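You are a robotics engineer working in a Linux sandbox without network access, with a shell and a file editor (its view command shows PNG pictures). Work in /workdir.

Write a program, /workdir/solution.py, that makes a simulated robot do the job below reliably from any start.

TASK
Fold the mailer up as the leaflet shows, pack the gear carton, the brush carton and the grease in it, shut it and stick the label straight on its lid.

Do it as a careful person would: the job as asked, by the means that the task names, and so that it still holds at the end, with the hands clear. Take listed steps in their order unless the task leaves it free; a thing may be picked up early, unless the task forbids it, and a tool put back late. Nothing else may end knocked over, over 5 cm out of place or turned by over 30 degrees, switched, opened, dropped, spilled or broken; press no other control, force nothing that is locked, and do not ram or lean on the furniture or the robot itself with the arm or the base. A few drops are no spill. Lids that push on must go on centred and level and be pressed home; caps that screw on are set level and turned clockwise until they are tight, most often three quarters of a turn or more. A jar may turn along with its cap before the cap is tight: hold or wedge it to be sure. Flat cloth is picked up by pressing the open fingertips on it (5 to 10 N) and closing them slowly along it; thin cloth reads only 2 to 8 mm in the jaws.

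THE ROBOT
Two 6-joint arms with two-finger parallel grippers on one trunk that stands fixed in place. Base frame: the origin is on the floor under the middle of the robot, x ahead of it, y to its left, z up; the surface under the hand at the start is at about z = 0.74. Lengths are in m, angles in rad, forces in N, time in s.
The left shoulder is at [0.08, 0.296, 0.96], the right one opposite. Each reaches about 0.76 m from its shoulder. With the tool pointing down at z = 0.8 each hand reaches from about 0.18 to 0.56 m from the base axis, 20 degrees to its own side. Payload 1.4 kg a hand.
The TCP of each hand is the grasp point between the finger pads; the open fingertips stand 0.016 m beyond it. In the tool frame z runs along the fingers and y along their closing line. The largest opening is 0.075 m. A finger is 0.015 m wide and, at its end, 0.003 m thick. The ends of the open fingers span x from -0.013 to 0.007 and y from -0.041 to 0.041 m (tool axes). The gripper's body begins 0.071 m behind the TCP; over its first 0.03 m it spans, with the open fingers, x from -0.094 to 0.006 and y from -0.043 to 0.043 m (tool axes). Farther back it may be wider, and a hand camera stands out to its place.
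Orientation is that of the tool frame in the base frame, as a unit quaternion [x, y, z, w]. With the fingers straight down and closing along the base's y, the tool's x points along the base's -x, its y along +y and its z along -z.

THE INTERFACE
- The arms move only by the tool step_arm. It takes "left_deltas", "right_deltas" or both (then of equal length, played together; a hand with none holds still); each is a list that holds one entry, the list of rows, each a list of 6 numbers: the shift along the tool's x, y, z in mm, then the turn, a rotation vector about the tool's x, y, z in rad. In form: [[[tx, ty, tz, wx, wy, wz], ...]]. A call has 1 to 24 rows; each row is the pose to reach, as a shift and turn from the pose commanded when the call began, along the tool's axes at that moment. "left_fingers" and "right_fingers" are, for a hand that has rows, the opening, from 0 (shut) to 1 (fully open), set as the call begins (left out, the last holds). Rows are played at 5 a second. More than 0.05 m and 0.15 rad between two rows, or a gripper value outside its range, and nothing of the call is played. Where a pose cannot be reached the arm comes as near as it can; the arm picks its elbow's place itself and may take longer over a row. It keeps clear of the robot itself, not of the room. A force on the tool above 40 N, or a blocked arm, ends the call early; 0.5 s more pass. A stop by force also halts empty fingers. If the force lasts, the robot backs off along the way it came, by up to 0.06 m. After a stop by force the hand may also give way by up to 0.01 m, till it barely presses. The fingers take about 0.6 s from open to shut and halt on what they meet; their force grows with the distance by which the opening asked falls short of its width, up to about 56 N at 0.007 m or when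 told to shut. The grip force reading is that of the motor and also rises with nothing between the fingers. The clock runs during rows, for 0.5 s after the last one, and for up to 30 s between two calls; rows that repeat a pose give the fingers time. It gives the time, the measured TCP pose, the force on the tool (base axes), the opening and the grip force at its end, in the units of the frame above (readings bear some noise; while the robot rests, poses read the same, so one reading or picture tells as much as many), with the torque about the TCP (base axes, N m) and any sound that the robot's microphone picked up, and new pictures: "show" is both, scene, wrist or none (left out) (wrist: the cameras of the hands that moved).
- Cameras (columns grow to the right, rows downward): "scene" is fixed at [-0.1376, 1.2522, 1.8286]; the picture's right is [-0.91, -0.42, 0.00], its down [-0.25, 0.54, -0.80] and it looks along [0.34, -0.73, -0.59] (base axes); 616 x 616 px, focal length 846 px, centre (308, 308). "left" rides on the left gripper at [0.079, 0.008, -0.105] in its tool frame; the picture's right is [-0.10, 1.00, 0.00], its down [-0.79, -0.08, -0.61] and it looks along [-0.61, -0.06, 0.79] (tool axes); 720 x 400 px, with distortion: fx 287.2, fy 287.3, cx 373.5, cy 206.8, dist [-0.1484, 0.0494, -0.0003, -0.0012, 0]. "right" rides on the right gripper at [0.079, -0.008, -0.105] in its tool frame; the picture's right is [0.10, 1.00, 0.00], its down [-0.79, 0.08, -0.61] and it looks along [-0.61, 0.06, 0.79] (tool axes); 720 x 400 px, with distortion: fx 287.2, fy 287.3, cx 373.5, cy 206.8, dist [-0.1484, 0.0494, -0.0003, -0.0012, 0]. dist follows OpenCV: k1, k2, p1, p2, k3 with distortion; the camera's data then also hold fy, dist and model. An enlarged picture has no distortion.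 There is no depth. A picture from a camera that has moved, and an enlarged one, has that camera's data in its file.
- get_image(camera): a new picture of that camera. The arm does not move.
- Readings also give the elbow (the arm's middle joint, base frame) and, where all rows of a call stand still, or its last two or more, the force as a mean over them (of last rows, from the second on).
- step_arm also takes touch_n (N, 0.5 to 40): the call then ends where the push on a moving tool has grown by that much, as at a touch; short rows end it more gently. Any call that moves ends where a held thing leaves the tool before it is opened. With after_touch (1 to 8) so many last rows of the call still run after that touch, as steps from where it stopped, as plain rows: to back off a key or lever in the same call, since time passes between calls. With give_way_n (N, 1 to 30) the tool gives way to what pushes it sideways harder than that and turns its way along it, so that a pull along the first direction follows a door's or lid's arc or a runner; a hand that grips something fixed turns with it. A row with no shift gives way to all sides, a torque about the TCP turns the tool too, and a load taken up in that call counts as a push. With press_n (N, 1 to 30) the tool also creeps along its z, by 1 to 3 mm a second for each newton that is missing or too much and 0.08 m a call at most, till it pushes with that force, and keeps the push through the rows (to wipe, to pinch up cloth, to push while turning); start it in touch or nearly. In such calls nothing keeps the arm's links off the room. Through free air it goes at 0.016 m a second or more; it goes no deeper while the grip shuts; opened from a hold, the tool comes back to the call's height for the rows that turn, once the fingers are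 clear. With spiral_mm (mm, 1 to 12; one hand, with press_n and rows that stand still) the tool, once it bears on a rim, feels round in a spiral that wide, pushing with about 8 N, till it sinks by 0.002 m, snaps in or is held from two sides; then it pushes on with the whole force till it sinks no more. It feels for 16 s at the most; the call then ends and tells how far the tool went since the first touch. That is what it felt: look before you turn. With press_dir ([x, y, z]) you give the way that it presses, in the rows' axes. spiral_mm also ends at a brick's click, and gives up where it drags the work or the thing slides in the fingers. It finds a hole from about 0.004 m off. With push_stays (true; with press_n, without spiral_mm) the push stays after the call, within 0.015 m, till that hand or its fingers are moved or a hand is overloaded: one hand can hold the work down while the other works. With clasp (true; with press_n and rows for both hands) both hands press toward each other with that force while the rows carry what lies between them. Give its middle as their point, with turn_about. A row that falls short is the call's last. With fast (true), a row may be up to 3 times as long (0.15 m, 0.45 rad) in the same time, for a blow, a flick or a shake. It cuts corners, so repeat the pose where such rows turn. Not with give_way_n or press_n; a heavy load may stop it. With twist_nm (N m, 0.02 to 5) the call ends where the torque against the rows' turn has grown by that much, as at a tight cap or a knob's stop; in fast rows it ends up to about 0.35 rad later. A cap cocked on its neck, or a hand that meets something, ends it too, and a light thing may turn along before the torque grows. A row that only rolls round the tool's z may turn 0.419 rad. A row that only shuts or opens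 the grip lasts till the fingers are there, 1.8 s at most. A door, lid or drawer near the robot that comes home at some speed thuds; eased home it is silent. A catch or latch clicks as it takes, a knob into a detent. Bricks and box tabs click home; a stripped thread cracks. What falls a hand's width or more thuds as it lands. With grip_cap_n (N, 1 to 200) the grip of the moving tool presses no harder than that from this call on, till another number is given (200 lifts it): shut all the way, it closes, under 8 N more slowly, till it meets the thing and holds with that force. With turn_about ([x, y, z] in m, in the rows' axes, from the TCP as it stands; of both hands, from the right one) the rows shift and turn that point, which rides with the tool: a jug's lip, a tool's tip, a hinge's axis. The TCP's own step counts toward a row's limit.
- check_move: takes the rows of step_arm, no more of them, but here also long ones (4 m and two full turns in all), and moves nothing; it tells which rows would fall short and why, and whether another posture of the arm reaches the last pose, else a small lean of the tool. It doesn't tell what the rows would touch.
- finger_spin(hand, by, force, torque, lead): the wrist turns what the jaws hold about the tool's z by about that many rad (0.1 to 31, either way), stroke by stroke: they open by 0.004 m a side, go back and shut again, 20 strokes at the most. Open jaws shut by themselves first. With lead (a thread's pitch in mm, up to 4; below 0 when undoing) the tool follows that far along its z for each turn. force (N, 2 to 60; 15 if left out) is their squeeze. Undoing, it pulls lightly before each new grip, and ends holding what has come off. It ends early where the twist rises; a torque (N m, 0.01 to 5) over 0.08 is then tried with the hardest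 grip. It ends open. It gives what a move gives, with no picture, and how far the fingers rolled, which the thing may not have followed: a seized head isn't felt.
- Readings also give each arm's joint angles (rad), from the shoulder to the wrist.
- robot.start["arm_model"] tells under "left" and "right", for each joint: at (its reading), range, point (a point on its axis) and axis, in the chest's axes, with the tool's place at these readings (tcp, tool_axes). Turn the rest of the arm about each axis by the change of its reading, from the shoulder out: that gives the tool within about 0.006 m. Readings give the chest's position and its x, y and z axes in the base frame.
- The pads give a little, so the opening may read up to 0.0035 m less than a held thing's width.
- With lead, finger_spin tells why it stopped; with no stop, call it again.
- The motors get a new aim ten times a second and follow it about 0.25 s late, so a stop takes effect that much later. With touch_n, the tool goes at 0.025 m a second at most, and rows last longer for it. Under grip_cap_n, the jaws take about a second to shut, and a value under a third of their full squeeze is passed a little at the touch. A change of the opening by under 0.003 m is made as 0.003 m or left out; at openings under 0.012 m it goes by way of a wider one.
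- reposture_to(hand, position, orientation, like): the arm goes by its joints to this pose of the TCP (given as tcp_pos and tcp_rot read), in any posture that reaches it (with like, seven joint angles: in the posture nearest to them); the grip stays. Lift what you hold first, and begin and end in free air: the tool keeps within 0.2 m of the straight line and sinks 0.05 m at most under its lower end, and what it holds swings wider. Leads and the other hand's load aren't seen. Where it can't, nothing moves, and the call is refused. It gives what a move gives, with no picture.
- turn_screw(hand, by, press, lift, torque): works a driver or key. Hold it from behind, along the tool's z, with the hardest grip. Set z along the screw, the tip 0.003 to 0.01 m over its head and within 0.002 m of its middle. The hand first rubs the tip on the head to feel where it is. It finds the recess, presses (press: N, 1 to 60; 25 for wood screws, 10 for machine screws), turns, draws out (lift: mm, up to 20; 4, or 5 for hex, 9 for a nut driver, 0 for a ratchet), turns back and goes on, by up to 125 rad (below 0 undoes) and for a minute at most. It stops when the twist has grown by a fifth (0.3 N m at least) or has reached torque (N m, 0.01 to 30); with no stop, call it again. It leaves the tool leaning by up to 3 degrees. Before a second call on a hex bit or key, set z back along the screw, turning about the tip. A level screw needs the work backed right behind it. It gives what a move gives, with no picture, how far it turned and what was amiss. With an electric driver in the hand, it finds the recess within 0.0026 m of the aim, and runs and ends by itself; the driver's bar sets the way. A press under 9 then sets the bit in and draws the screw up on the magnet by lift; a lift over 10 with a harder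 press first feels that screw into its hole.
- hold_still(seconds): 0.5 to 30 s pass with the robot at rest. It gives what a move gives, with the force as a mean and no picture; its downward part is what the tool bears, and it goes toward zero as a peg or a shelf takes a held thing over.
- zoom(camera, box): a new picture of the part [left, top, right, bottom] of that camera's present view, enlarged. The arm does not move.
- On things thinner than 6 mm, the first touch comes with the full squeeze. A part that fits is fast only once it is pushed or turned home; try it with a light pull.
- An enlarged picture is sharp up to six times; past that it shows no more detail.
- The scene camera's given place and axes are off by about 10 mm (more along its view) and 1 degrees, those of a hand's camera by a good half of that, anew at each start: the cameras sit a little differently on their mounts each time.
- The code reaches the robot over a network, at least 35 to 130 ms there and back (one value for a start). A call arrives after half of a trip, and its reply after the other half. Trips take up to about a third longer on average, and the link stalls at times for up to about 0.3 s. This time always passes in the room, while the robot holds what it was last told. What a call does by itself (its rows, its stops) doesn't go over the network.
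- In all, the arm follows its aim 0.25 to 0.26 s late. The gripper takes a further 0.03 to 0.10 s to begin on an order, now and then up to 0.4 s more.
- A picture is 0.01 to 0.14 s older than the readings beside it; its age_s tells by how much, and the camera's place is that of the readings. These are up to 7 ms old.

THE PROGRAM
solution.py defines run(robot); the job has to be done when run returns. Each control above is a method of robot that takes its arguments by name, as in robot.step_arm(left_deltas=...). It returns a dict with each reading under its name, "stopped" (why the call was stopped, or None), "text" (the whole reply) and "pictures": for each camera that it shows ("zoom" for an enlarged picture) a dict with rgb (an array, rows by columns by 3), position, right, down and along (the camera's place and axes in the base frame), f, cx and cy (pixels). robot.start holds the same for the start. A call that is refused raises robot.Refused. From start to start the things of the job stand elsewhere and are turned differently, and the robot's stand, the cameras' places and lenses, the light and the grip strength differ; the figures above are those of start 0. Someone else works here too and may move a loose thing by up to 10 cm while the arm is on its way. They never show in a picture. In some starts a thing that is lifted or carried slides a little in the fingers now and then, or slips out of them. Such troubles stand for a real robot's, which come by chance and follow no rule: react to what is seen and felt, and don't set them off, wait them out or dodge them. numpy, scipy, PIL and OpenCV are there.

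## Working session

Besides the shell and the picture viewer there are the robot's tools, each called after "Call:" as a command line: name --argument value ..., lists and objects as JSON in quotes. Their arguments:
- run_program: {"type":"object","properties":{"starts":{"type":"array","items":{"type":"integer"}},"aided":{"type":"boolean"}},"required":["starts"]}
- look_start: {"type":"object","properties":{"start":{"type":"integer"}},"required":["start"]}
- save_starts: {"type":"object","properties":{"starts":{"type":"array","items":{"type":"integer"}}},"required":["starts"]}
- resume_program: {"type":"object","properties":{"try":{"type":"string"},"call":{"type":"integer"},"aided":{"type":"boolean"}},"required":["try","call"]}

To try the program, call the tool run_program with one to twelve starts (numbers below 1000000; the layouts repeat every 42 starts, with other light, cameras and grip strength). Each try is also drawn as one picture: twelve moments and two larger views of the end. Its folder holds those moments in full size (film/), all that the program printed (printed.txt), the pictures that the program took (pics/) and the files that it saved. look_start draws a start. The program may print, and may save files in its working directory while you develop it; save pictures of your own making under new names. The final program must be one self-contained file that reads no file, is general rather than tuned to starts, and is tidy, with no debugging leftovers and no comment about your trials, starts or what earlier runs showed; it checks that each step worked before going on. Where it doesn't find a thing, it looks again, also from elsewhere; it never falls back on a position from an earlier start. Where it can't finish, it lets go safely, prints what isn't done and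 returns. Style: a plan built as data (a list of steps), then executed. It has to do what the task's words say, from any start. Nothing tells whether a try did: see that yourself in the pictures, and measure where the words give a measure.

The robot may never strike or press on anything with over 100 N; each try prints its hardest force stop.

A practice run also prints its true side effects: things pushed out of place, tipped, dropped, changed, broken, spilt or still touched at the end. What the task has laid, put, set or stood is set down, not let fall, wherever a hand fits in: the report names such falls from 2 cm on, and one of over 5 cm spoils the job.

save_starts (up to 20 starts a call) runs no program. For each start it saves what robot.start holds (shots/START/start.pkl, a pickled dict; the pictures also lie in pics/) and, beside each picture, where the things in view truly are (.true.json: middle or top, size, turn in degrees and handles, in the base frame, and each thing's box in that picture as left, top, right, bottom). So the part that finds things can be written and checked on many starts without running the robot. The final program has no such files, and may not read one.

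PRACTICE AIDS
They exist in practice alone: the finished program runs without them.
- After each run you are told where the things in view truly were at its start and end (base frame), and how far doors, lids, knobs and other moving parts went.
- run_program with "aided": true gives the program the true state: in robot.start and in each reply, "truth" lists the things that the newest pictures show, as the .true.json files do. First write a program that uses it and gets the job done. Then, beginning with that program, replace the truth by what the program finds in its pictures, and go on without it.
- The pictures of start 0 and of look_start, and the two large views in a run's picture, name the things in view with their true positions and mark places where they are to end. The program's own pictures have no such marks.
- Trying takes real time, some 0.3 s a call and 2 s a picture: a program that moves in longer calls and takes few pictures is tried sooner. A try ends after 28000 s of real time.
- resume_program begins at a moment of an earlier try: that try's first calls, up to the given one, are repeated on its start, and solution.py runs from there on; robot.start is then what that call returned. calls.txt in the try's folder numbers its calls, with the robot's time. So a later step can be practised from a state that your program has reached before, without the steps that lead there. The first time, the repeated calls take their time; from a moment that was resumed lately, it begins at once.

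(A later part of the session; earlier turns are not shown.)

```bash
cd /workdir; wc -l src/*.py; cat src/g_moves.py
```

```text
   119 src/a_math.py
   129 src/b_card.py
   153 src/c_view.py
   303 src/d_arm.py
   154 src/e_body.py
   259 src/f_hand.py
   357 src/g_moves.py
   165 src/h_rehearse.py
    85 src/hh_grasp.py
   125 src/i_route.py
   161 src/j_pilot.py
   116 src/k_things.py
   211 src/l_fit.py
   330 src/m_job.py
    87 src/n_survey.py
   302 src/o_plan.py
  3056 total


# ---------------------------------------------------------------- folding the walls

def over_finger(under, away, then):
    """The holder lifts its end of the blank, a finger goes under it, and the floor is pressed on the bench again."""
    grip, lean = BRIDGES[0].tip, hinge(np.array([-0.215, 0, 0]), [0, 1, 0], -5.7 * DEG)
    brace = then[1] * [-1, -1, 0]
    return [Move({WORKER: [raised(away, 80), raised(away, 25)]}, fingers={WORKER: 0.0}), Move({HOLDER: grip}, rest=0),
            Move({HOLDER: lean @ grip}, 0.005, lean=lean, span=Bridge.span),
            Move({WORKER: [away, under]}, 0.007),
            Move({HOLDER: [(grip, brace), (grip, brace + press(11))], WORKER: then}, 0.004, lean=np.eye(4))]


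def lift_front_moves(angles, peak=78):
    """The finger wedges the wall up by its edge; twice, since a fresh crease is stiff."""
    contact = ("front", (62, -104), (62, -113), {0: (90, 25, -38)})
    path = arc(angles, "front", contact, 28, peak, 3.0, 2.0)
    back = slack(arc(angles, "front", contact, peak - 6, spring_back(peak) - 15))
    under = shifted(path[0][0], 0, -7, 0)
    away = shifted(under, 0, -22, 0)
    lift = over_finger(under, away, path[0])
    return lift + [Move({WORKER: path[1:]}, 0.006, card={"front": 40}, dwell=1), Move({WORKER: back + [away]}, 0.01)] \
        + lift[1:] + [Move({WORKER: path[1:]}, 0.006, card={"front": peak}, dwell=1),
                      Move({WORKER: back + [shifted(back[-1], 0, -15, 50)]}, 0.012, card={"front": spring_back(peak)})]


def front_moves(angles, peak=148):
    """The finger's flank pushes the wall's edge until the wall is steep, then the fingertips press it down."""
    contact = ("front", (45, -104), (45, -113), {30: (90, 30, -22), 100: (90, 30, -5)})
    path = arc(angles, "front", contact, angles["front"], peak, 2.6, 3.0)
    first = shifted(path[0][0], 0, -8, -2)
    back = slack(arc(angles, "front", contact, peak - 6, spring_back(peak) - 15))
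    return [Move({WORKER: [raised(first, 70), raised(first, 8), first]}, fingers={WORKER: 0.0}),
            Move({WORKER: [path[0][0]] + path[:2]}, 0.005), Move({WORKER: path[2:4]}, 0.006),
            Move({WORKER: path[4:8]}, 0.006, card={"front": 85}),
            Move({WORKER: path[8:]}, 0.007, card={"front": peak}, exact=True, dwell=3),
            Move({WORKER: back + [raised(back[-1], 50)]}, 0.015, card={"front": spring_back(peak)})]


BACK_STANCES = {27: (0, 10, 55), 90: (30, 10, 30), 150: (50, 0, 20)}
TUCK_CONTACT = ("tuck", (55, 242), (77, 242), BACK_STANCES)


def lifting_tuck(angles, last, x=55, inward=0.7):
    """Path that swings the back wall up by the tuck flap, with a push that keeps the finger under the flap.
    The steeper the flap, the lower the fingertips aim, so that its round corner stays above them."""
    path = []
    for back in np.linspace(angles["back"], last, int(np.ceil((last - angles["back"]) / 8)) + 1):
        y = np.interp(back, (27, 60), (241, 228))
        path += arc({**angles, "lid": 9}, "back", ("tuck", (x, y), (77, y), BACK_STANCES), back, back, 1.2)
    return [(tip, push + [-inward, 0, 0]) for tip, push in path]


def lift_back_moves(angles, peak=65):
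    under = hand_at(62, 242, 6, BACK_STANCES[27])
    back = slack(arc(angles, "back", TUCK_CONTACT, peak, spring_back(peak) - 14))
    return over_finger(under, shifted(under, 38, 0, 0), (under, np.array([-0.7, 0, 0.5]))) \
        + [Move({WORKER: lifting_tuck({**angles, "back": 4}, peak)}, 0.014, card={"back": peak}, dwell=1),
           Move({WORKER: back + [shifted(back[-1], 50, 0, 15)]}, 0.025, card={"back": spring_back(peak)})]


def back_moves(angles, peak=150):
    """The finger lifts the tuck flap from its side, slides down the lid and presses the wall."""
    now, stances = angles["back"], BACK_STANCES
    wall = ("back", (50, 102), (50, 102), stances)
    first = arc(angles, "back", TUCK_CONTACT, now - 7, now - 7)[0][0]
    away = shifted(first, 62, 0, 3)
    rise = lifting_tuck({**angles, "back": min(now, 55)}, 90, 36, 0.5)
    over = [arc({**angles, "lid": 3}, "back", ("lid", (50, y), (82, 222), stances), angle, angle, force)[0]
            for y, angle, force in ((185, 112, 1.0), (170, 124, 1.1), (145, 130, 1.4), (120, 133, 2.0))]
    over += arc(angles, "back", wall, 135, 135, 3.0) + arc(angles, "back", wall, peak, peak, 14)
    back = slack(arc(angles, "back", wall, peak - 6, 125))
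    back += slack(arc(angles, "back", ("lid", (50, 185), (82, 222), stances), 112, spring_back(peak) - 15))
    return [Move({WORKER: [raised(away, 60), away, first]}, fingers={WORKER: 0.0}),
            Move({WORKER: rise[:3]}, 0.012), Move({WORKER: rise[3:5]}, 0.012), Move({WORKER: rise[5:]}, 0.016, card={"back": 92}),
            Move({WORKER: over[:-1]}, 0.014, card={"back": 140}),
            Move({WORKER: over[-1]}, 0.014, card={"back": peak}, dwell=3),
            Move({WORKER: back}, 0.02, card={"back": spring_back(peak)}, rest=0),
            Move({WORKER: shifted(back[-1], 60, 0, 20)}, 0.02)]


def ear_moves(angles, end, peak=161):
    """Push an ear round from its outer face, far enough for it to spring back to square."""
    ear, sign = f"right {end} ear", 1 if end == "back" else -1
    stances = {0: (0, 30, 40), 70: (0, 32, 30), 120: (0, 45, 30)} if end == "back" else {0: (100, 45, 0)}
    contact = (ear, (133, 78 * sign), (133, 92 * sign), stances)
    path = arc(angles, ear, contact, angles[ear], peak, 1.0)
    back = slack(arc(angles, ear, contact, peak - 8, 135 if end == "back" else spring_back(peak) - 25))
    first = shifted(path[0][0], 0, 9 * sign, 0)
    if end == "back":
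        way_in = [shifted(first, 60, -25, 70), shifted(first, 45, 0, 25), shifted(first, 25, 0, 3)]
    else:
        way_in = [raised(first, 70)]
    return [Move({WORKER: way_in + [first]}, 0.02, fingers={WORKER: 0.0}),
            Move({WORKER: path}, 0.008, card={ear: peak}, exact=True, dwell=2),
            Move({WORKER: back + [raised(back[-1], 55)]}, 0.012,
                 card={"right front ear": angles["right front ear"], ear: spring_back(peak)})]


def square_back_moves(angles, peak=93):
    """Folding the ears leaves the back wall leaning; a push on the lid's wing stands it up again."""
    contact = ("right wing", (115, 178), (130, 178), {0: (10, 25, 48)})
    path = arc({**angles, "lid": 6, "right wing": 6}, "back", contact, angles["back"], peak, 0.8)
    first = slack(arc(angles, "back", contact, angles["back"] - 8, angles["back"] - 8))[0]
    last = slack(arc(angles, "back", contact, 76, 76))[0]
    return [Move({WORKER: [shifted(first, 60, -50, 30), shifted(first, 45, 0, 15), first]}, fingers={WORKER: 0.0}),
            Move({WORKER: path}, 0.014, card={"back": peak}, exact=True),
            Move({WORKER: [last, shifted(last, 50, 0, 15)]}, 0.012, card={"back": 87})]


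SIDE_CONTACT = ("right inner", (190, -10), (212, -10), {15: (0, 25, 40), 50: (0, 30, 42), 90: (0, 38, 22)})
ROLLED = {"right outer": 90, "right top": 82, "right inner": 98}
LOCKED = {**ROLLED, "right front ear": 90, "right back ear": 90}


def raise_side_moves(angles):
    """The holder tips the box back so that a finger gets under the side flap's end and swings it upright."""
    grip, give = WALL_PINCH.tip, 0 if angles["left inner"] > 45 else 12
    tipped = [tilted(HALF_DEPTH, -24 * share) @ hinge(np.array([0, -HALF_DEPTH * MM, 0]), [1, 0, 0], give * share * DEG) @ grip
              for share in (0, 0.5, 1)]
    path = arc(angles, "right outer", SIDE_CONTACT, 14, 97, 0.9, 0.4)
    back = slack(arc(angles, "right outer", SIDE_CONTACT, 85, 35))
    under = hand_at(198, -26, 7, (0, 25, 42))
    away = shifted(under, 36, 0, 0)
    return [Move({WORKER: [raised(away, 100), raised(away, 50)]}, fingers={WORKER: 0.0}),
            Move({HOLDER: tipped}, 0.006, lean=tilted(HALF_DEPTH, -24)),
            Move({WORKER: [away, under]}, 0.01),
            Move({HOLDER: [tipped[2], tipped[1], raised(grip, 2)], WORKER: [under, raised(under, 5), path[0]]}, 0.005,
                 card={"right outer": 14}, lean=np.eye(4)),
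            Move({HOLDER: (grip, press(8))}),
            Move({WORKER: path}, 0.014, card={"right outer": 97}, dwell=2),
            Move({WORKER: back + [shifted(back[-1], 15, 0, 60)]}, 0.025, card={"right outer": 50})]


def astride(width):
    return hand_at(96.5 - width / 2, -6, 20, (0, 38, 0), (3, 0))


def rolled(roll):
    top = min(0.7 * roll, 88)
    return {"right outer": 91, "right top": top, "right inner": roll - top}


def rolling(roll, width=52, reach=191):
    """One open fingertip on the inner wall, which is rolled over by so many degrees."""
    frame = panel_frames(rolled(roll))["right inner"]
    x, _, z = apply(frame, np.array([reach, 0, -1.4]) * MM) / MM + [0, 0, 1.4]
    tip = hand_at(x + np.interp(roll, (60, 110), (2.5, 0)), -6, z, (0, 38, np.interp(roll, (0, 70), (22, 0))), (3, width / 2))
    return tip, np.interp(roll, (0, 40), (1, 2.2)) * frame[:3, 2] if roll < 125 else press(2.5)


def roll_flap_moves(angles):
    """One finger stands the side flap up and rolls its inner wall over."""
    roll = angles["right top"] + angles["right inner"]
    if roll < 30:
        rise = arc({**angles, **rolled(0)}, "right outer", SIDE_CONTACT, min(angles["right outer"], 55) - 7, 91, 0.8)
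    else:
        rise = arc(angles, "right outer", SIDE_CONTACT[:3] + ({0: (0, 38, 10)},), min(angles["right outer"], 80) - 7, 91, 0.8)
    rise = [(tip @ pose([0, -0.026, 0]), push) for tip, push in rise]
    first, rolls = rise[0][0], np.linspace(10 if roll < 30 else roll, 100, 10)
    return [Move({WORKER: [shifted(first, 45, 0, 45), shifted(first, 25, 0, 15), first]}, fingers={WORKER: 0.052}, grip_cap_n=200),
            Move({WORKER: rise}, 0.014, card={"right outer": 91})] \
        + [Move({WORKER: [rolling(roll) for roll in part]}, 0.007, card=rolled(part[-1])) for part in (rolls[:5], rolls[5:])]


def catch_roll_moves(angles):
    """A rolled wall that has sprung open is stood up from outside, with the other finger beyond its edge."""
    def outside(outer):
        x, _, z = apply(panel_frames({"right outer": outer})["right outer"], np.array([142, 0, -1.4]) * MM) / MM
        return hand_at(x + 8 * np.cos(outer * DEG), -6, z, (0, 38, 0), (3, -37))

    now = min(angles["right outer"], 90)
    first = shifted(outside(now), 4, 0, 0)
    return [Move({WORKER: [raised(first, 60), first]}, 0.012, {WORKER: 0.074}, grip_cap_n=200),
            Move({WORKER: [(outside(outer), np.array([-1.2, 0, 0])) for outer in np.linspace(now, 91, 5)]}, 0.006, card=rolled(117)),
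            Move({WORKER: shifted(outside(91), 7, 0, 0)}, 0.003, {WORKER: 0.06})]


def lock_side_moves(angles):
    """The fingers shut on the rolled wall till its tabs stand in their slots, then press on its top till they click."""
    roll, grip = angles["right top"] + angles["right inner"], astride(12)
    top = hand_at(87.5, 0, 62, (0, 38, 0), CORNER)
    if angles["right outer"] > 80 and roll > 160:
        moves = [Move({WORKER: [raised(grip, 95), raised(grip, 50)]}, fingers={WORKER: 0.036}, grip_cap_n=200),
                 Move({WORKER: grip}, 0.008)]
    else:
        moves = roll_flap_moves(angles) if roll < 95 else catch_roll_moves(angles)
        moves += [Move({WORKER: rolling(*stage)}, 0.005, {WORKER: stage[1] * MM})
                  for stage in ((120, 48, 195), (138, 42, 200), (152, 36, 206))]
        moves += [Move({WORKER: (astride(27), press(1))}, 0.003, {WORKER: 0.027})]
    return moves + [Move({WORKER: (astride(19), press(1))}, 0.003, {WORKER: 0.019}, ROLLED),
                    Move({WORKER: astride(14)}, 0.003, {WORKER: 0.014}, clicks=2),
                    Move({WORKER: (grip, press(2))}, fingers={WORKER: 0.0}, clicks=2, grip_cap_n=20, rest=4),
                    Move({WORKER: grip}, fingers={WORKER: 0.024}, grip_cap_n=200, rest=2),
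                    Move({WORKER: raised(grip, 54)}, 0.015),
                    Move({WORKER: raised(top, 8)}, 0.005, {WORKER: 0.003}, exact=True, clicks=2, rest=3),
                    Move({WORKER: top}, 0.003, clicks=2)] \
        + [Move({WORKER: (top, press(force))}, 0.005, clicks=2, rest=2) for force in (6, 11, 16)] \
        + [Move({WORKER: [raised(top, 4), raised(top, 50)]}, 0.02)]


# ---------------------------------------------------------------- packing

def opening_for(width):
    return min(width + 0.032, 0.075)


def hover_move(grasp, width):
    return Move({WORKER: raised(grasp, 70)}, fingers={WORKER: opening_for(width)}, grip_cap_n=200, rest=2)


def pick_moves(grasp, width):
    return [Move({WORKER: raised(grasp, 35)}, rest=0), Move({WORKER: grasp}, 0.008),
            Move({WORKER: grasp}, fingers={WORKER: 0.0}, span=(width - 0.007, width + 0.003), grip_cap_n=18, rest=6),
            Move({WORKER: [raised(grasp, 15), raised(grasp, 35)]}, 0.015, span=(width - 0.007, width + 0.003), carrying=True)]


def put_moves(grasp, width, rise):
    return [Move({WORKER: [raised(grasp, rise), raised(grasp, 15)]}, 0.02, carrying=True),
            Move({WORKER: (grasp, press(1))}, 0.004, carrying=True),
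            Move({WORKER: grasp}, fingers={WORKER: width + 0.008}, grip_cap_n=200, rest=2),
            Move({WORKER: [raised(grasp, 25), raised(grasp, max(rise, 60))]}, 0.015)]


# ---------------------------------------------------------------- wings, tuck flap and lid

def wing_moves(angles, peak=152):
    """Push a wing round from behind, far enough for it to spring back to about square."""
    wing = "right wing"
    contact = (wing, (121, 181), (130, 181), {0: (90, 45, 0), 90: (75, 45, -12), 150: (55, 50, -15)})
    path = arc(angles, wing, contact, angles[wing], peak, 1.8)
    back = slack(arc(angles, wing, contact, peak - 8, spring_back(peak) - 25))
    first = shifted(path[0][0], 0, 10, 0)
    return [Move({WORKER: [shifted(first, 60, -30, 20), shifted(first, 45, 0, 10), first]}, 0.02, {WORKER: 0.0}),
            Move({WORKER: path}, 0.008, card={wing: peak}, exact=True, dwell=2),
            Move({WORKER: back + [shifted(back[-1], 50, -20, 20)]}, 0.012, card={wing: spring_back(peak)})]


def bend_tuck_moves(angles, peak=74):
    rest = spring_back(peak)
    return [Move({HOLDER: [(TUCK_PINCH.bent(bend), press(3)) for bend in np.linspace(0, peak, 9)]}, 0.012,
                 card={"tuck": peak}, dwell=2),
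            Move({HOLDER: [TUCK_PINCH.bent(bend) for bend in np.linspace(peak, rest, 5)]}, 0.012, card={"tuck": rest})]


def on_tuck(angles, lid, tuck, force=0.0):
    """The worker's fingertips on the tuck flap's face; the push has a part toward the crease, to hold the lid up."""
    frame = panel_frames({**angles, "lid": lid, "tuck": tuck})["tuck"]
    tip = behind(frame, "tuck", (0, 255), (0, 275), (75, 50, -15))
    return tip, force * (frame[:3, 2] - frame[:3, 1] * max(0.0, np.cos(tuck * DEG)))


def lower_lid_moves(angles):
    """Swing the lid down far enough for it to spring back to half open."""
    now = angles["tuck"]
    first = on_tuck(angles, angles["lid"] - 4, now)[0]
    down = [on_tuck(angles, lid, now + lid / 6, 0.3 + lid / 110) for lid in np.linspace(angles["lid"], 76, 9)]
    up = [on_tuck(angles, lid, now)[0] for lid in (66, 55, 42, 34)]
    return [Move({WORKER: [shifted(first, 110, 0, 25), shifted(first, 30, 0, 20), first]}, 0.02, {WORKER: 0.0}),
            Move({WORKER: down}, 0.014, card={"lid": 76}, dwell=1),
            Move({WORKER: up + [shifted(up[-1], 20, -45, 0)]}, 0.014, card={"lid": 41})]


def curl_tuck_moves(angles, peak=114):
    """The finger's flank pushes the tuck flap's edge toward the lid's hinge, which bends the flap under."""
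    def on_edge(lid, tuck, force=0.0):
        edge = apply(panel_frames({**angles, "lid": lid, "tuck": tuck})["tuck"], [0, 0.2755, 0])
        tip = hand_at(-14, edge[1] / MM - 7, edge[2] / MM - 14, (90, 40, -6))
        return tip, force * unit(np.array([0, HALF_DEPTH, WALL]) * MM - edge)

    path = [on_edge(*stage) for stage in np.linspace((angles["lid"], angles["tuck"], 0.8), (42, peak, 2.8), 9)]
    back = [on_edge(*stage)[0] for stage in np.linspace((42, peak), (42, spring_back(peak) - 10), 4)]
    first = shifted(path[0][0], 0, -12, 0)
    return [Move({WORKER: [raised(first, 40), first]}, 0.015, {WORKER: 0.0}),
            Move(BACKSTOP.bracing(path[:5]), 0.005), Move(BACKSTOP.bracing(path[5:]), 0.005, card={"tuck": peak}, dwell=1),
            Move(BACKSTOP.bracing(back + [shifted(back[-1], 0, -15, 0), shifted(back[-1], 0, -15, 45)]), 0.01,
                 card={"tuck": spring_back(peak)})]


def tuck_in_moves(angles, peak=122):
    """One fingertip curls the flap well in and leads it down behind the front wall, while the other keeps the lid low."""
    def leading(y, z, width):
        return hand_at(-4, y, z, (85, 48, -20), (CORNER[0], width / 2))

    def curling(lid, tuck, force=0.0):
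        face = panel_frames({**angles, "lid": lid, "tuck": tuck})["tuck"]
        _, y, z = apply(face, [0, 0.266, -CARD / 2]) / MM
        return leading(y, z + 1.4, 58), force * (face[:3, 2] - face[:3, 1] * max(0.0, np.cos(tuck * DEG)))

    lid, now = angles["lid"], angles["tuck"]
    first = curling(lid - 3, now)[0]
    curl = [curling(*stage) for stage in np.linspace((lid, now, 0.3), (lid + 4, now + 20, 1.0), 3)]
    curl += [curling(*stage) for stage in np.linspace((47, now + 30, 1.8), (47, peak, 4.2), 4)]
    moves = [Move({WORKER: [shifted(first, 0, -10, 20), first]}, 0.012, {WORKER: 0.058}),
             Move(BACKSTOP.bracing(curl[:3]), 0.005), Move(BACKSTOP.bracing(curl[3:]), 0.005, card={"lid": 50, "tuck": peak})]
    for y, z, width, forth, down in ((-36, 76, 53, 4.0, 1.3), (-42, 64, 46, 2.6, 2.5)):
        last = leading(y + 0.5 * (peak - 122), z, width)
        moves.append(Move(BACKSTOP.bracing((last, np.array([0, forth, -down]))), 0.003, {WORKER: width * MM}))
    return moves + [Move(BACKSTOP.bracing([(shifted(last, 0, -14, 3), press(1.5)), shifted(last, 0, -24, 10), shifted(last, 0, -30, 55)]),
                         0.006, card={"lid": 70, "tuck": 102})]


def press_lid_moves(angles):
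    contact = ("lid", (0, 208), (0, 208), {0: (60, 35, -10)})
    path = arc({**angles, "tuck": 95}, "lid", contact, angles["lid"] - 6, 90, 2.0)
    return [Move({WORKER: [shifted(path[0][0], 0, -45, 15), raised(path[0][0], 15)]}, 0.02, {WORKER: 0.0}),
            Move({WORKER: path}, 0.005, card={"lid": 91, "tuck": 88}), Move({WORKER: (path[-1][0], press(5))}, 0.005, dwell=2),
            Move({WORKER: [path[-1][0], raised(path[-1][0], 40)]}, 0.008)]


# ---------------------------------------------------------------- the label
# Label frame: origin in the middle of the end that stands out over the feeder, y along the label, z up.

LABEL_WIDTH, LABEL_LENGTH = 0.056, 0.080
LID_TOP = pose([0, 0, 57.2 * MM], turn([2.2 * DEG, 0, 0]))
LABEL_MIDDLE = 20.7


def label_pinch(reach, rise, slope, skew):
    """Fingertip pose in the label frame: so far in from the end and so high (mm), pointing down the slope."""
    return pose(np.array([0, reach, rise]) * MM, hand_axes(90, skew, slope - 90))


def take_label_moves(slope, skew):
    pinch = label_pinch(15, 2, slope, skew)
    away = shifted(pinch, 0, -30, 0)
    return [Move({WORKER: [raised(away, 30), away]}, fingers={WORKER: 0.024}, grip_cap_n=200),
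            Move({WORKER: pinch}, 0.005),
            Move({WORKER: pinch}, fingers={WORKER: 0.0}, rest=5),
            Move({WORKER: shifted(pinch, 0, 0, 15)}, 0.003),
            Move({WORKER: shifted(pinch, 0, 10, 40)}, 0.004),
            Move({WORKER: shifted(pinch, 0, 10, 85)}, 0.005)]


def lay_label_moves(place, skew, free=69.0, slope=48):
    """Set the label's far end down, lower the rest about it and draw the lower finger out from under it."""
    def holding(angle, *shift):
        at = label_pinch(80 - free * np.cos(angle * DEG) + (slope - angle) / 40, free * np.sin(angle * DEG), slope - 3, skew)
        return place @ (shifted(at @ pose([0, -0.005, 0]), *shift) if shift else at)

    touch = holding(slope + 2)
    return [Move({WORKER: [raised(touch, 30), raised(touch, 10)]}, 0.02, carrying=True),
            Move({WORKER: [holding(angle) for angle in np.linspace(slope + 2, 5, 7)]}, 0.003, carrying=True),
            Move({WORKER: holding(5, 0, 0, 0)}, fingers={WORKER: 0.01}, rest=2),
            Move({WORKER: holding(5, 0, -12, -1)}, 0.002), Move({WORKER: holding(5, 0, -30, 0)}, 0.003),
            Move({WORKER: holding(5, 0, -35, 50)}, 0.02)]


def smooth_label_moves(place):
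    """Dab the label down from its far end to its near end."""
    tips = [pose(apply(place, [0, y * MM, 0])) @ hand_at(0, 0, 1.4, (0, 15, 0), CORNER) for y in (72, 56, 40, 24, 7)]
    moves = [Move({WORKER: raised(tips[0], 40)}, fingers={WORKER: 0.028})]
    for tip in tips:
        moves += [Move({WORKER: raised(tip, 10)}, 0.02, rest=0), Move({WORKER: [tip, (tip, press(4))]}, 0.005),
                  Move({WORKER: [tip, raised(tip, 10)]}, 0.01, rest=0)]
    return moves + [Move({WORKER: raised(tips[-1], 50)})]
```

```bash
cd /workdir; cat src/o_plan.py; cat dev/build.sh; ls dev
```

```text
# ---------------------------------------------------------------- steps
# A step's moves serve the router's rehearsal too. After each try of a step, the pictures tell whether it is done.

class Fold:
    """Moves that leave some creases at least at the given angles. A fold with a peak goes farther at each new try."""

    def __init__(self, script, goal, peak=None, **fixed):
        self.script, self.goal, self.peak, self.fixed = script, goal, peak, fixed

    def moves(self, angles, hold, attempt=0):
        return self.script(angles, **self.fixed, **({"peak": self.peak + 5 * attempt} if self.peak else {}))

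    def reached(self, angles, short=0):
        return all(angles[crease] >= least - short for crease, least in self.goal.items())

    def done(self, job, grip, attempt):
        """After two tries a little less will do."""
        return self.reached(grip.cast.angles(job.room.angles), 3 * max(attempt - 1, 0))

    def perform(self, job, grip, attempt):
        moves = grip.cast.moves(self.moves(grip.cast.angles(job.room.angles), grip.hold, attempt))
        if not any(grip.cast.worker in move.paths for move in moves):
            job.park(grip.cast.worker)
        if not grip.hold:
            job.approach(grip.cast.worker, moves)
        job.play(moves)
        job.inspect(grip.cast.worker, list(after({}, moves)))


class Check:
    """A step that is done again if the steps after it have undone it."""

    def __init__(self, step):
        self.done, self.perform = step.done, step.perform

    def moves(self, angles, hold):
        return []

    def reached(self, angles):
        return True


class Lock(Fold):
    """A side wall is rolled over. It is locked once both its tabs have clicked, or else if it stays up try after try."""

    def __init__(self):
        super().__init__(lock_side_moves, {"right outer": 80, "right top": 60, "right inner": 80})
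        self.tries = 0

    def done(self, job, grip, attempt):
        return set(grip.cast.angles(LOCKED)) <= job.locked

    def perform(self, job, grip, attempt):
        clicks = job.rig.clicks
        super().perform(job, grip, attempt)
        self.tries = self.tries + 1 if super().done(job, grip, 0) else 0
        if self.tries > 2 or job.rig.clicks >= clicks + 2 and grip.cast.angles(job.room.angles)["right outer"] > 80:
            job.locked |= set(grip.cast.angles(LOCKED))
            job.room.angles = {**job.room.angles, **grip.cast.angles(LOCKED)}


class Pack:
    """An item goes to its slot in the box."""

    def __init__(self, item, x):
        self.item, self.x = item, x

    def moves(self, angles, hold, side=1):
        return put_moves(hand_at(side * self.x, -4, 9, (90, PACK_PITCH, 0)), KINDS[self.item].size[0], 72)

    def reached(self, angles):
        return False

    def done(self, job, grip, attempt):
        return self.item in job.packed

    def way(self, room, planned):
        """The grasp, with either hand, and the moves that bring the item to its slot most easily; None if none do."""
        item, best = room.items[self.item], (np.inf, None)
        for cast in CASTS:
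            moves = cast.moves(self.moves(room.angles, None, cast.side * planned.side))
            putting = max(Rehearsal(moves, room.angles).margins(room, room.box[None])[0], 0.003 * (cast == planned))
            for grasp in item_grasps(cast.worker, item.size, True):
                margin = min(putting, picking_margin(room, self.item, grasp)) - 0.002
                if margin > 0:
                    ends, _ = room.postures(grasp.hand, np.array([item.frame @ grasp.tip, room.box @ moves[0].paths[grasp.hand][0][0]]))
                    cost = penalty(margin) + 0.15 * np.linalg.norm(np.diff(ends, axis=0) * JOINT_WEIGHTS)
                    best = min(best, (cost, (grasp, moves)), key=lambda way: way[0])
        return best[1]

    def perform(self, job, grip, attempt):
        room = job.room

        def choose():
            if not self.way(room, grip.cast):
                job.set_aside(self.item, room.box, room.angles, [(rehearse(grip, [self], room.angles), room.box[None])])
            way = self.way(room, grip.cast)
            if not way:
                raise Failed(f"the {self.item} can't be gripped where it lies")
            return way

        moves = job.pick_up(self.item, choose)
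        job.approach(job.cargo.grasp.hand, moves)
        job.play(moves)
        job.unload()
        job.locate(self.item)


class Stick:
    """The label goes from the feeder onto the lid."""

    def __init__(self, pinch):
        self.pinch, self.stuck = pinch, False
        self.place = LID_TOP @ pose([pinch.cast.side * LABEL_MIDDLE * MM, -LABEL_LENGTH / 2, 0])

    def moves(self, angles, hold):
        return lay_label_moves(self.place, self.pinch.skew) + smooth_label_moves(self.place)

    def reached(self, angles):
        return False

    def done(self, job, grip, attempt):
        return self.stuck

    def perform(self, job, grip, attempt):
        cast, slope, skew = self.pinch
        if not len(job.pilot.loads[LABELLER]):
            job.inspect(LABELLER)
            if self.seen_on_lid(job) is None:
                self.fetch(job)
        if len(job.pilot.loads[LABELLER]):
            hover, *lay = cast.moves(lay_label_moves(self.place, skew))
            job.approach(LABELLER, [hover])
            job.play([hover])
            job.pilot.loads[LABELLER] = NO_LOAD
            job.play(lay)
        job.play(cast.moves(smooth_label_moves(self.place)))
        job.inspect(LABELLER, ["lid"])
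        label = self.seen_on_lid(job)
        self.stuck = label is not None
        if self.stuck and abs(wrap(heading(label), np.pi)) > 5 * DEG:
            print("The label is on the lid, but not straight.")

    def fetch(self, job):
        cast, slope, skew = self.pinch
        job.park(other_hand(LABELLER))
        job.find("label")
        job.play(cast.moves(take_label_moves(slope, skew)), job.room.label)
        if job.notice("label", job.look(LABELLER)):
            raise Failed("the label is still on the feeder")
        job.pilot.loads[LABELLER] = LABEL_LOAD

    @staticmethod
    def seen_on_lid(job):
        """The label's pose in the box frame, if it shows on the lid."""
        kind, box = KINDS["label"], job.room.box
        lid = apply(box @ LID_TOP, _cuboid(160, 100, 0))
        for look in (partial(job.zoom, lid), partial(job.look_at, LABELLER, lid + 0.004 * UP)):
            place = spot(look(), kind, box[:2, 3] - 0.05, box[:2, 3] + 0.05, lid[:, 2].mean() - kind.size[2])
            if place is not None and np.linalg.norm((place - box)[:2, 3]) < 0.07:
                return inverse(box) @ place


class Phase:
    """Steps that are done with one grip at one place, and the holds that can carry the mailer there."""

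    def __init__(self, title, steps, holds=(None,), sides=(1, -1), workers=HANDS, carriers=(), regrips=1):
        self.title, self.steps, self.regrips = title, steps, regrips
        self.grips = [Grip(Cast(worker, side), hold) for worker in workers for side in sides for hold in holds]
        self.carriers = [Grip(cast, hold) for cast in CASTS for hold in carriers]
        self.packs = [step.item for step in steps if isinstance(step, Pack)]

    def steps_left(self, grip, angles):
        return [step for step in self.steps if not step.reached(grip.cast.angles(angles))] or self.steps[-1:]


def build_plan(pinch):
    """The leaflet's steps. Moves are written for the right side; side -1 mirrors them."""
    ears = [Fold(ear_moves, {f"right {end} ear": 83}, 161, end=end) for end in ("front", "back")]
    ears.append(Check(ears[0]))
    raise_side = Fold(raise_side_moves, {"right outer": 32})
    wing = Fold(wing_moves, {"right wing": 78}, 152)
    wall = [WALL_PINCH]
    return [
        Phase("lift the front wall", [Fold(lift_front_moves, {"front": 26}, 78)], BRIDGES[:1], carriers=BRIDGES, regrips=3),
        Phase("lift the back wall", [Fold(lift_back_moves, {"back": 26}, 65)], BRIDGES[:1], carriers=BRIDGES, regrips=2),
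        Phase("raise the front wall", [Fold(front_moves, {"front": 74}, 148)], [FLOOR_PIN], carriers=BRIDGES),
        Phase("raise the back wall", [Fold(back_moves, {"back": 78}, 150)], [FLAP_PIN], carriers=wall),
        Phase("turn in the right ears", ears, wall, [1], carriers=wall),
        Phase("turn in the left ears", ears, wall, [-1], carriers=wall),
        Phase("roll and lock the left wall", [raise_side, Fold(square_back_moves, {"back": 84}, 93), Lock()], wall, [-1], carriers=wall),
        Phase("roll and lock the right wall", [raise_side, Lock()], wall, [1], carriers=wall),
        Phase("pack the three items", [Pack(item, x) for item, x in zip(ITEMS, (-49, -1, 49))], workers=[PACKER], carriers=wall),
        Phase("turn in the lid's right wing", [wing], [TUCK_PINCH], [1], carriers=wall),
        Phase("turn in the lid's left wing", [wing, Fold(bend_tuck_moves, {"tuck": 25}, 74)], [TUCK_PINCH], [-1]),
        Phase("lower the lid", [Fold(lower_lid_moves, {"lid": 32})]),
        Phase("tuck the flap in", [Fold(curl_tuck_moves, {"tuck": 50}, 114), Fold(tuck_in_moves, {"lid": 60, "tuck": 88}, 122)], [BACKSTOP]),
        Phase("press the lid home", [Fold(press_lid_moves, {"lid": 87})]),
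        Phase("stick the label on", [Stick(pinch)], sides=[pinch.cast.side], workers=[LABELLER], carriers=[CLASP]),
    ]


# ---------------------------------------------------------------- carrying the plan out

class Foreman:
    """Takes the job through the plan's phases, and finds a new route whenever the mailer has left the old one."""

    def __init__(self, job, plan):
        self.job, self.plan, self.stops = job, list(plan), []

    def on_route(self):
        room, stop = self.job.room, self.stops[0]
        if stop.legs:
            return apart(room.box, stop.legs[0].boxes[0]) < 0.02
        return not self.plan[0].carriers or (apart(room.box, stop.box) < 0.025 and self.margin() > 0.002)

    def margin(self):
        """The room for the rest of this phase, with the mailer as it now lies."""
        room, grip = self.job.room, self.stops[0].grip
        rehearsal = rehearse(grip, self.plan[0].steps_left(grip, room.angles), room.angles)
        return min([rehearsal.margins(room, room.box[None])[0]]
                   + [rehearsal.footprint_margins(item, room.box[None])[0] + 0.004 for item in room.items.values()])

    def creases_in_play(self):
        if not self.stops:
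            return []
        cast, hold = self.stops[0].grip
        angles = cast.angles(self.job.room.angles)
        return list(cast.angles(after({}, [move for step in self.plan[0].steps for move in step.moves(angles, hold)])))

    def route(self):
        stops, aside = Router(self.job.room, self.plan).best()
        if not stops and not (self.stops and not self.stops[0].legs):
            raise Failed("the hands find no place at which to fold the mailer")
        self.stops = stops or self.stops
        sweeps = [(stop.rehearsal, stop.box[None]) for stop in self.stops]
        sweeps += [(leg.rehearsal, leg.boxes) for stop in self.stops for leg in stop.legs]
        for name in aside if stops else ():
            packing = next(stop for phase, stop in zip(self.plan, self.stops) if phase.packs)
            self.job.set_aside(name, packing.box, packing.rehearsal.start, sweeps)

    def arrive(self):
        for _ in range(3):
            if not self.stops or not self.on_route():
                self.route()
            while self.stops[0].legs and self.on_route():
                self.job.take(self.stops[0].legs[0].grip)
                if self.on_route():
                    self.job.carry(self.stops[0].legs.pop(0))
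            if not self.stops[0].legs and self.on_route():
                return

    def work(self):
        job, grip = self.job, self.stops[0].grip
        for step in self.plan[0].steps:
            for attempt in range(4):
                if step.done(job, grip, attempt):
                    break
                if attempt == 3:
                    raise Failed("the card doesn't stay as it should")
                if attempt and self.plan[0].carriers and self.margin() < 0:
                    raise Failed("the hands have no room here")
                if job.grip != grip:
                    job.take(grip)
                    if grip.hold in (WALL_PINCH, TUCK_PINCH):
                        job.inspect(grip.cast.worker)
                step.perform(job, grip, attempt)

    def carry_out(self):
        setbacks = 0
        while self.plan:
            try:
                if setbacks:
                    self.job.let_go()
                    self.job.take_stock(self.creases_in_play())
                self.arrive()
                self.work()
            except Failed as trouble:
                setbacks += 1
                print(f"Setback at '{self.plan[0].title}': {trouble}")
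                if setbacks > 3:
                    raise
            else:
                setbacks = 0
                del self.plan[0], self.stops[0]


def run(robot):
    job, foreman = Job(robot), None
    try:
        get_ready(job)
        foreman = Foreman(job, build_plan(label_pinch_for(job.room)))
        foreman.carry_out()
    except (Failed, robot.Refused) as trouble:
        left = ", ".join(phase.title for phase in foreman.plan) if foreman else "the whole job"
        print(f"Stopped because {trouble}. Not done: {left}.")
    with suppress(Failed, robot.Refused):
        job.let_go()
        for name in HANDS:
            job.park(name)
#!/bin/bash
# usage: dev/build.sh ['python settings'] [file]
cd /workdir; for f in runs/*/cache_*.pkl; do [ -f $f ] && mv $f dev/cache/${f##*cache_}; done
cat src/*.py dev/truth.py dev/harness.py $2 > solution.py; echo "$1" >> solution.py; python3 -m py_compile solution.py
base0.py
bot1.py
build.sh
cache
cal1.pkl
calx.pkl
coll.pkl
coll.py
coll2.pkl
coll3.pkl
data.py
dry.py
e1.py
e1_old.py
e2.py
e3.py
e4.py
e_tilt.py
feas.py
fitt.py
frames.pkl
geo.py
harness.py
job.py
k0.py
kin.py
l.sh
last.sh
lay.py
leaf.pkl
lib.py
lib0.py
mont.py
outl.py
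rect.py
rooms.py
survey.py
t1.py
t10.py
t12.py
t13.py
t14.py
t15.py
t16.py
t17.py
t18.py
t19.py
t2.py
t20.py
t21.py
t22.py
t23.py
t3.py
t30.py
t31.py
t32.py
t33.py
t4.py
t40.py
t41.py
t42.py
t5.py
t6.py
t7.py
t8.py
t9.py
tops.py
truth.py
vis0.py
```

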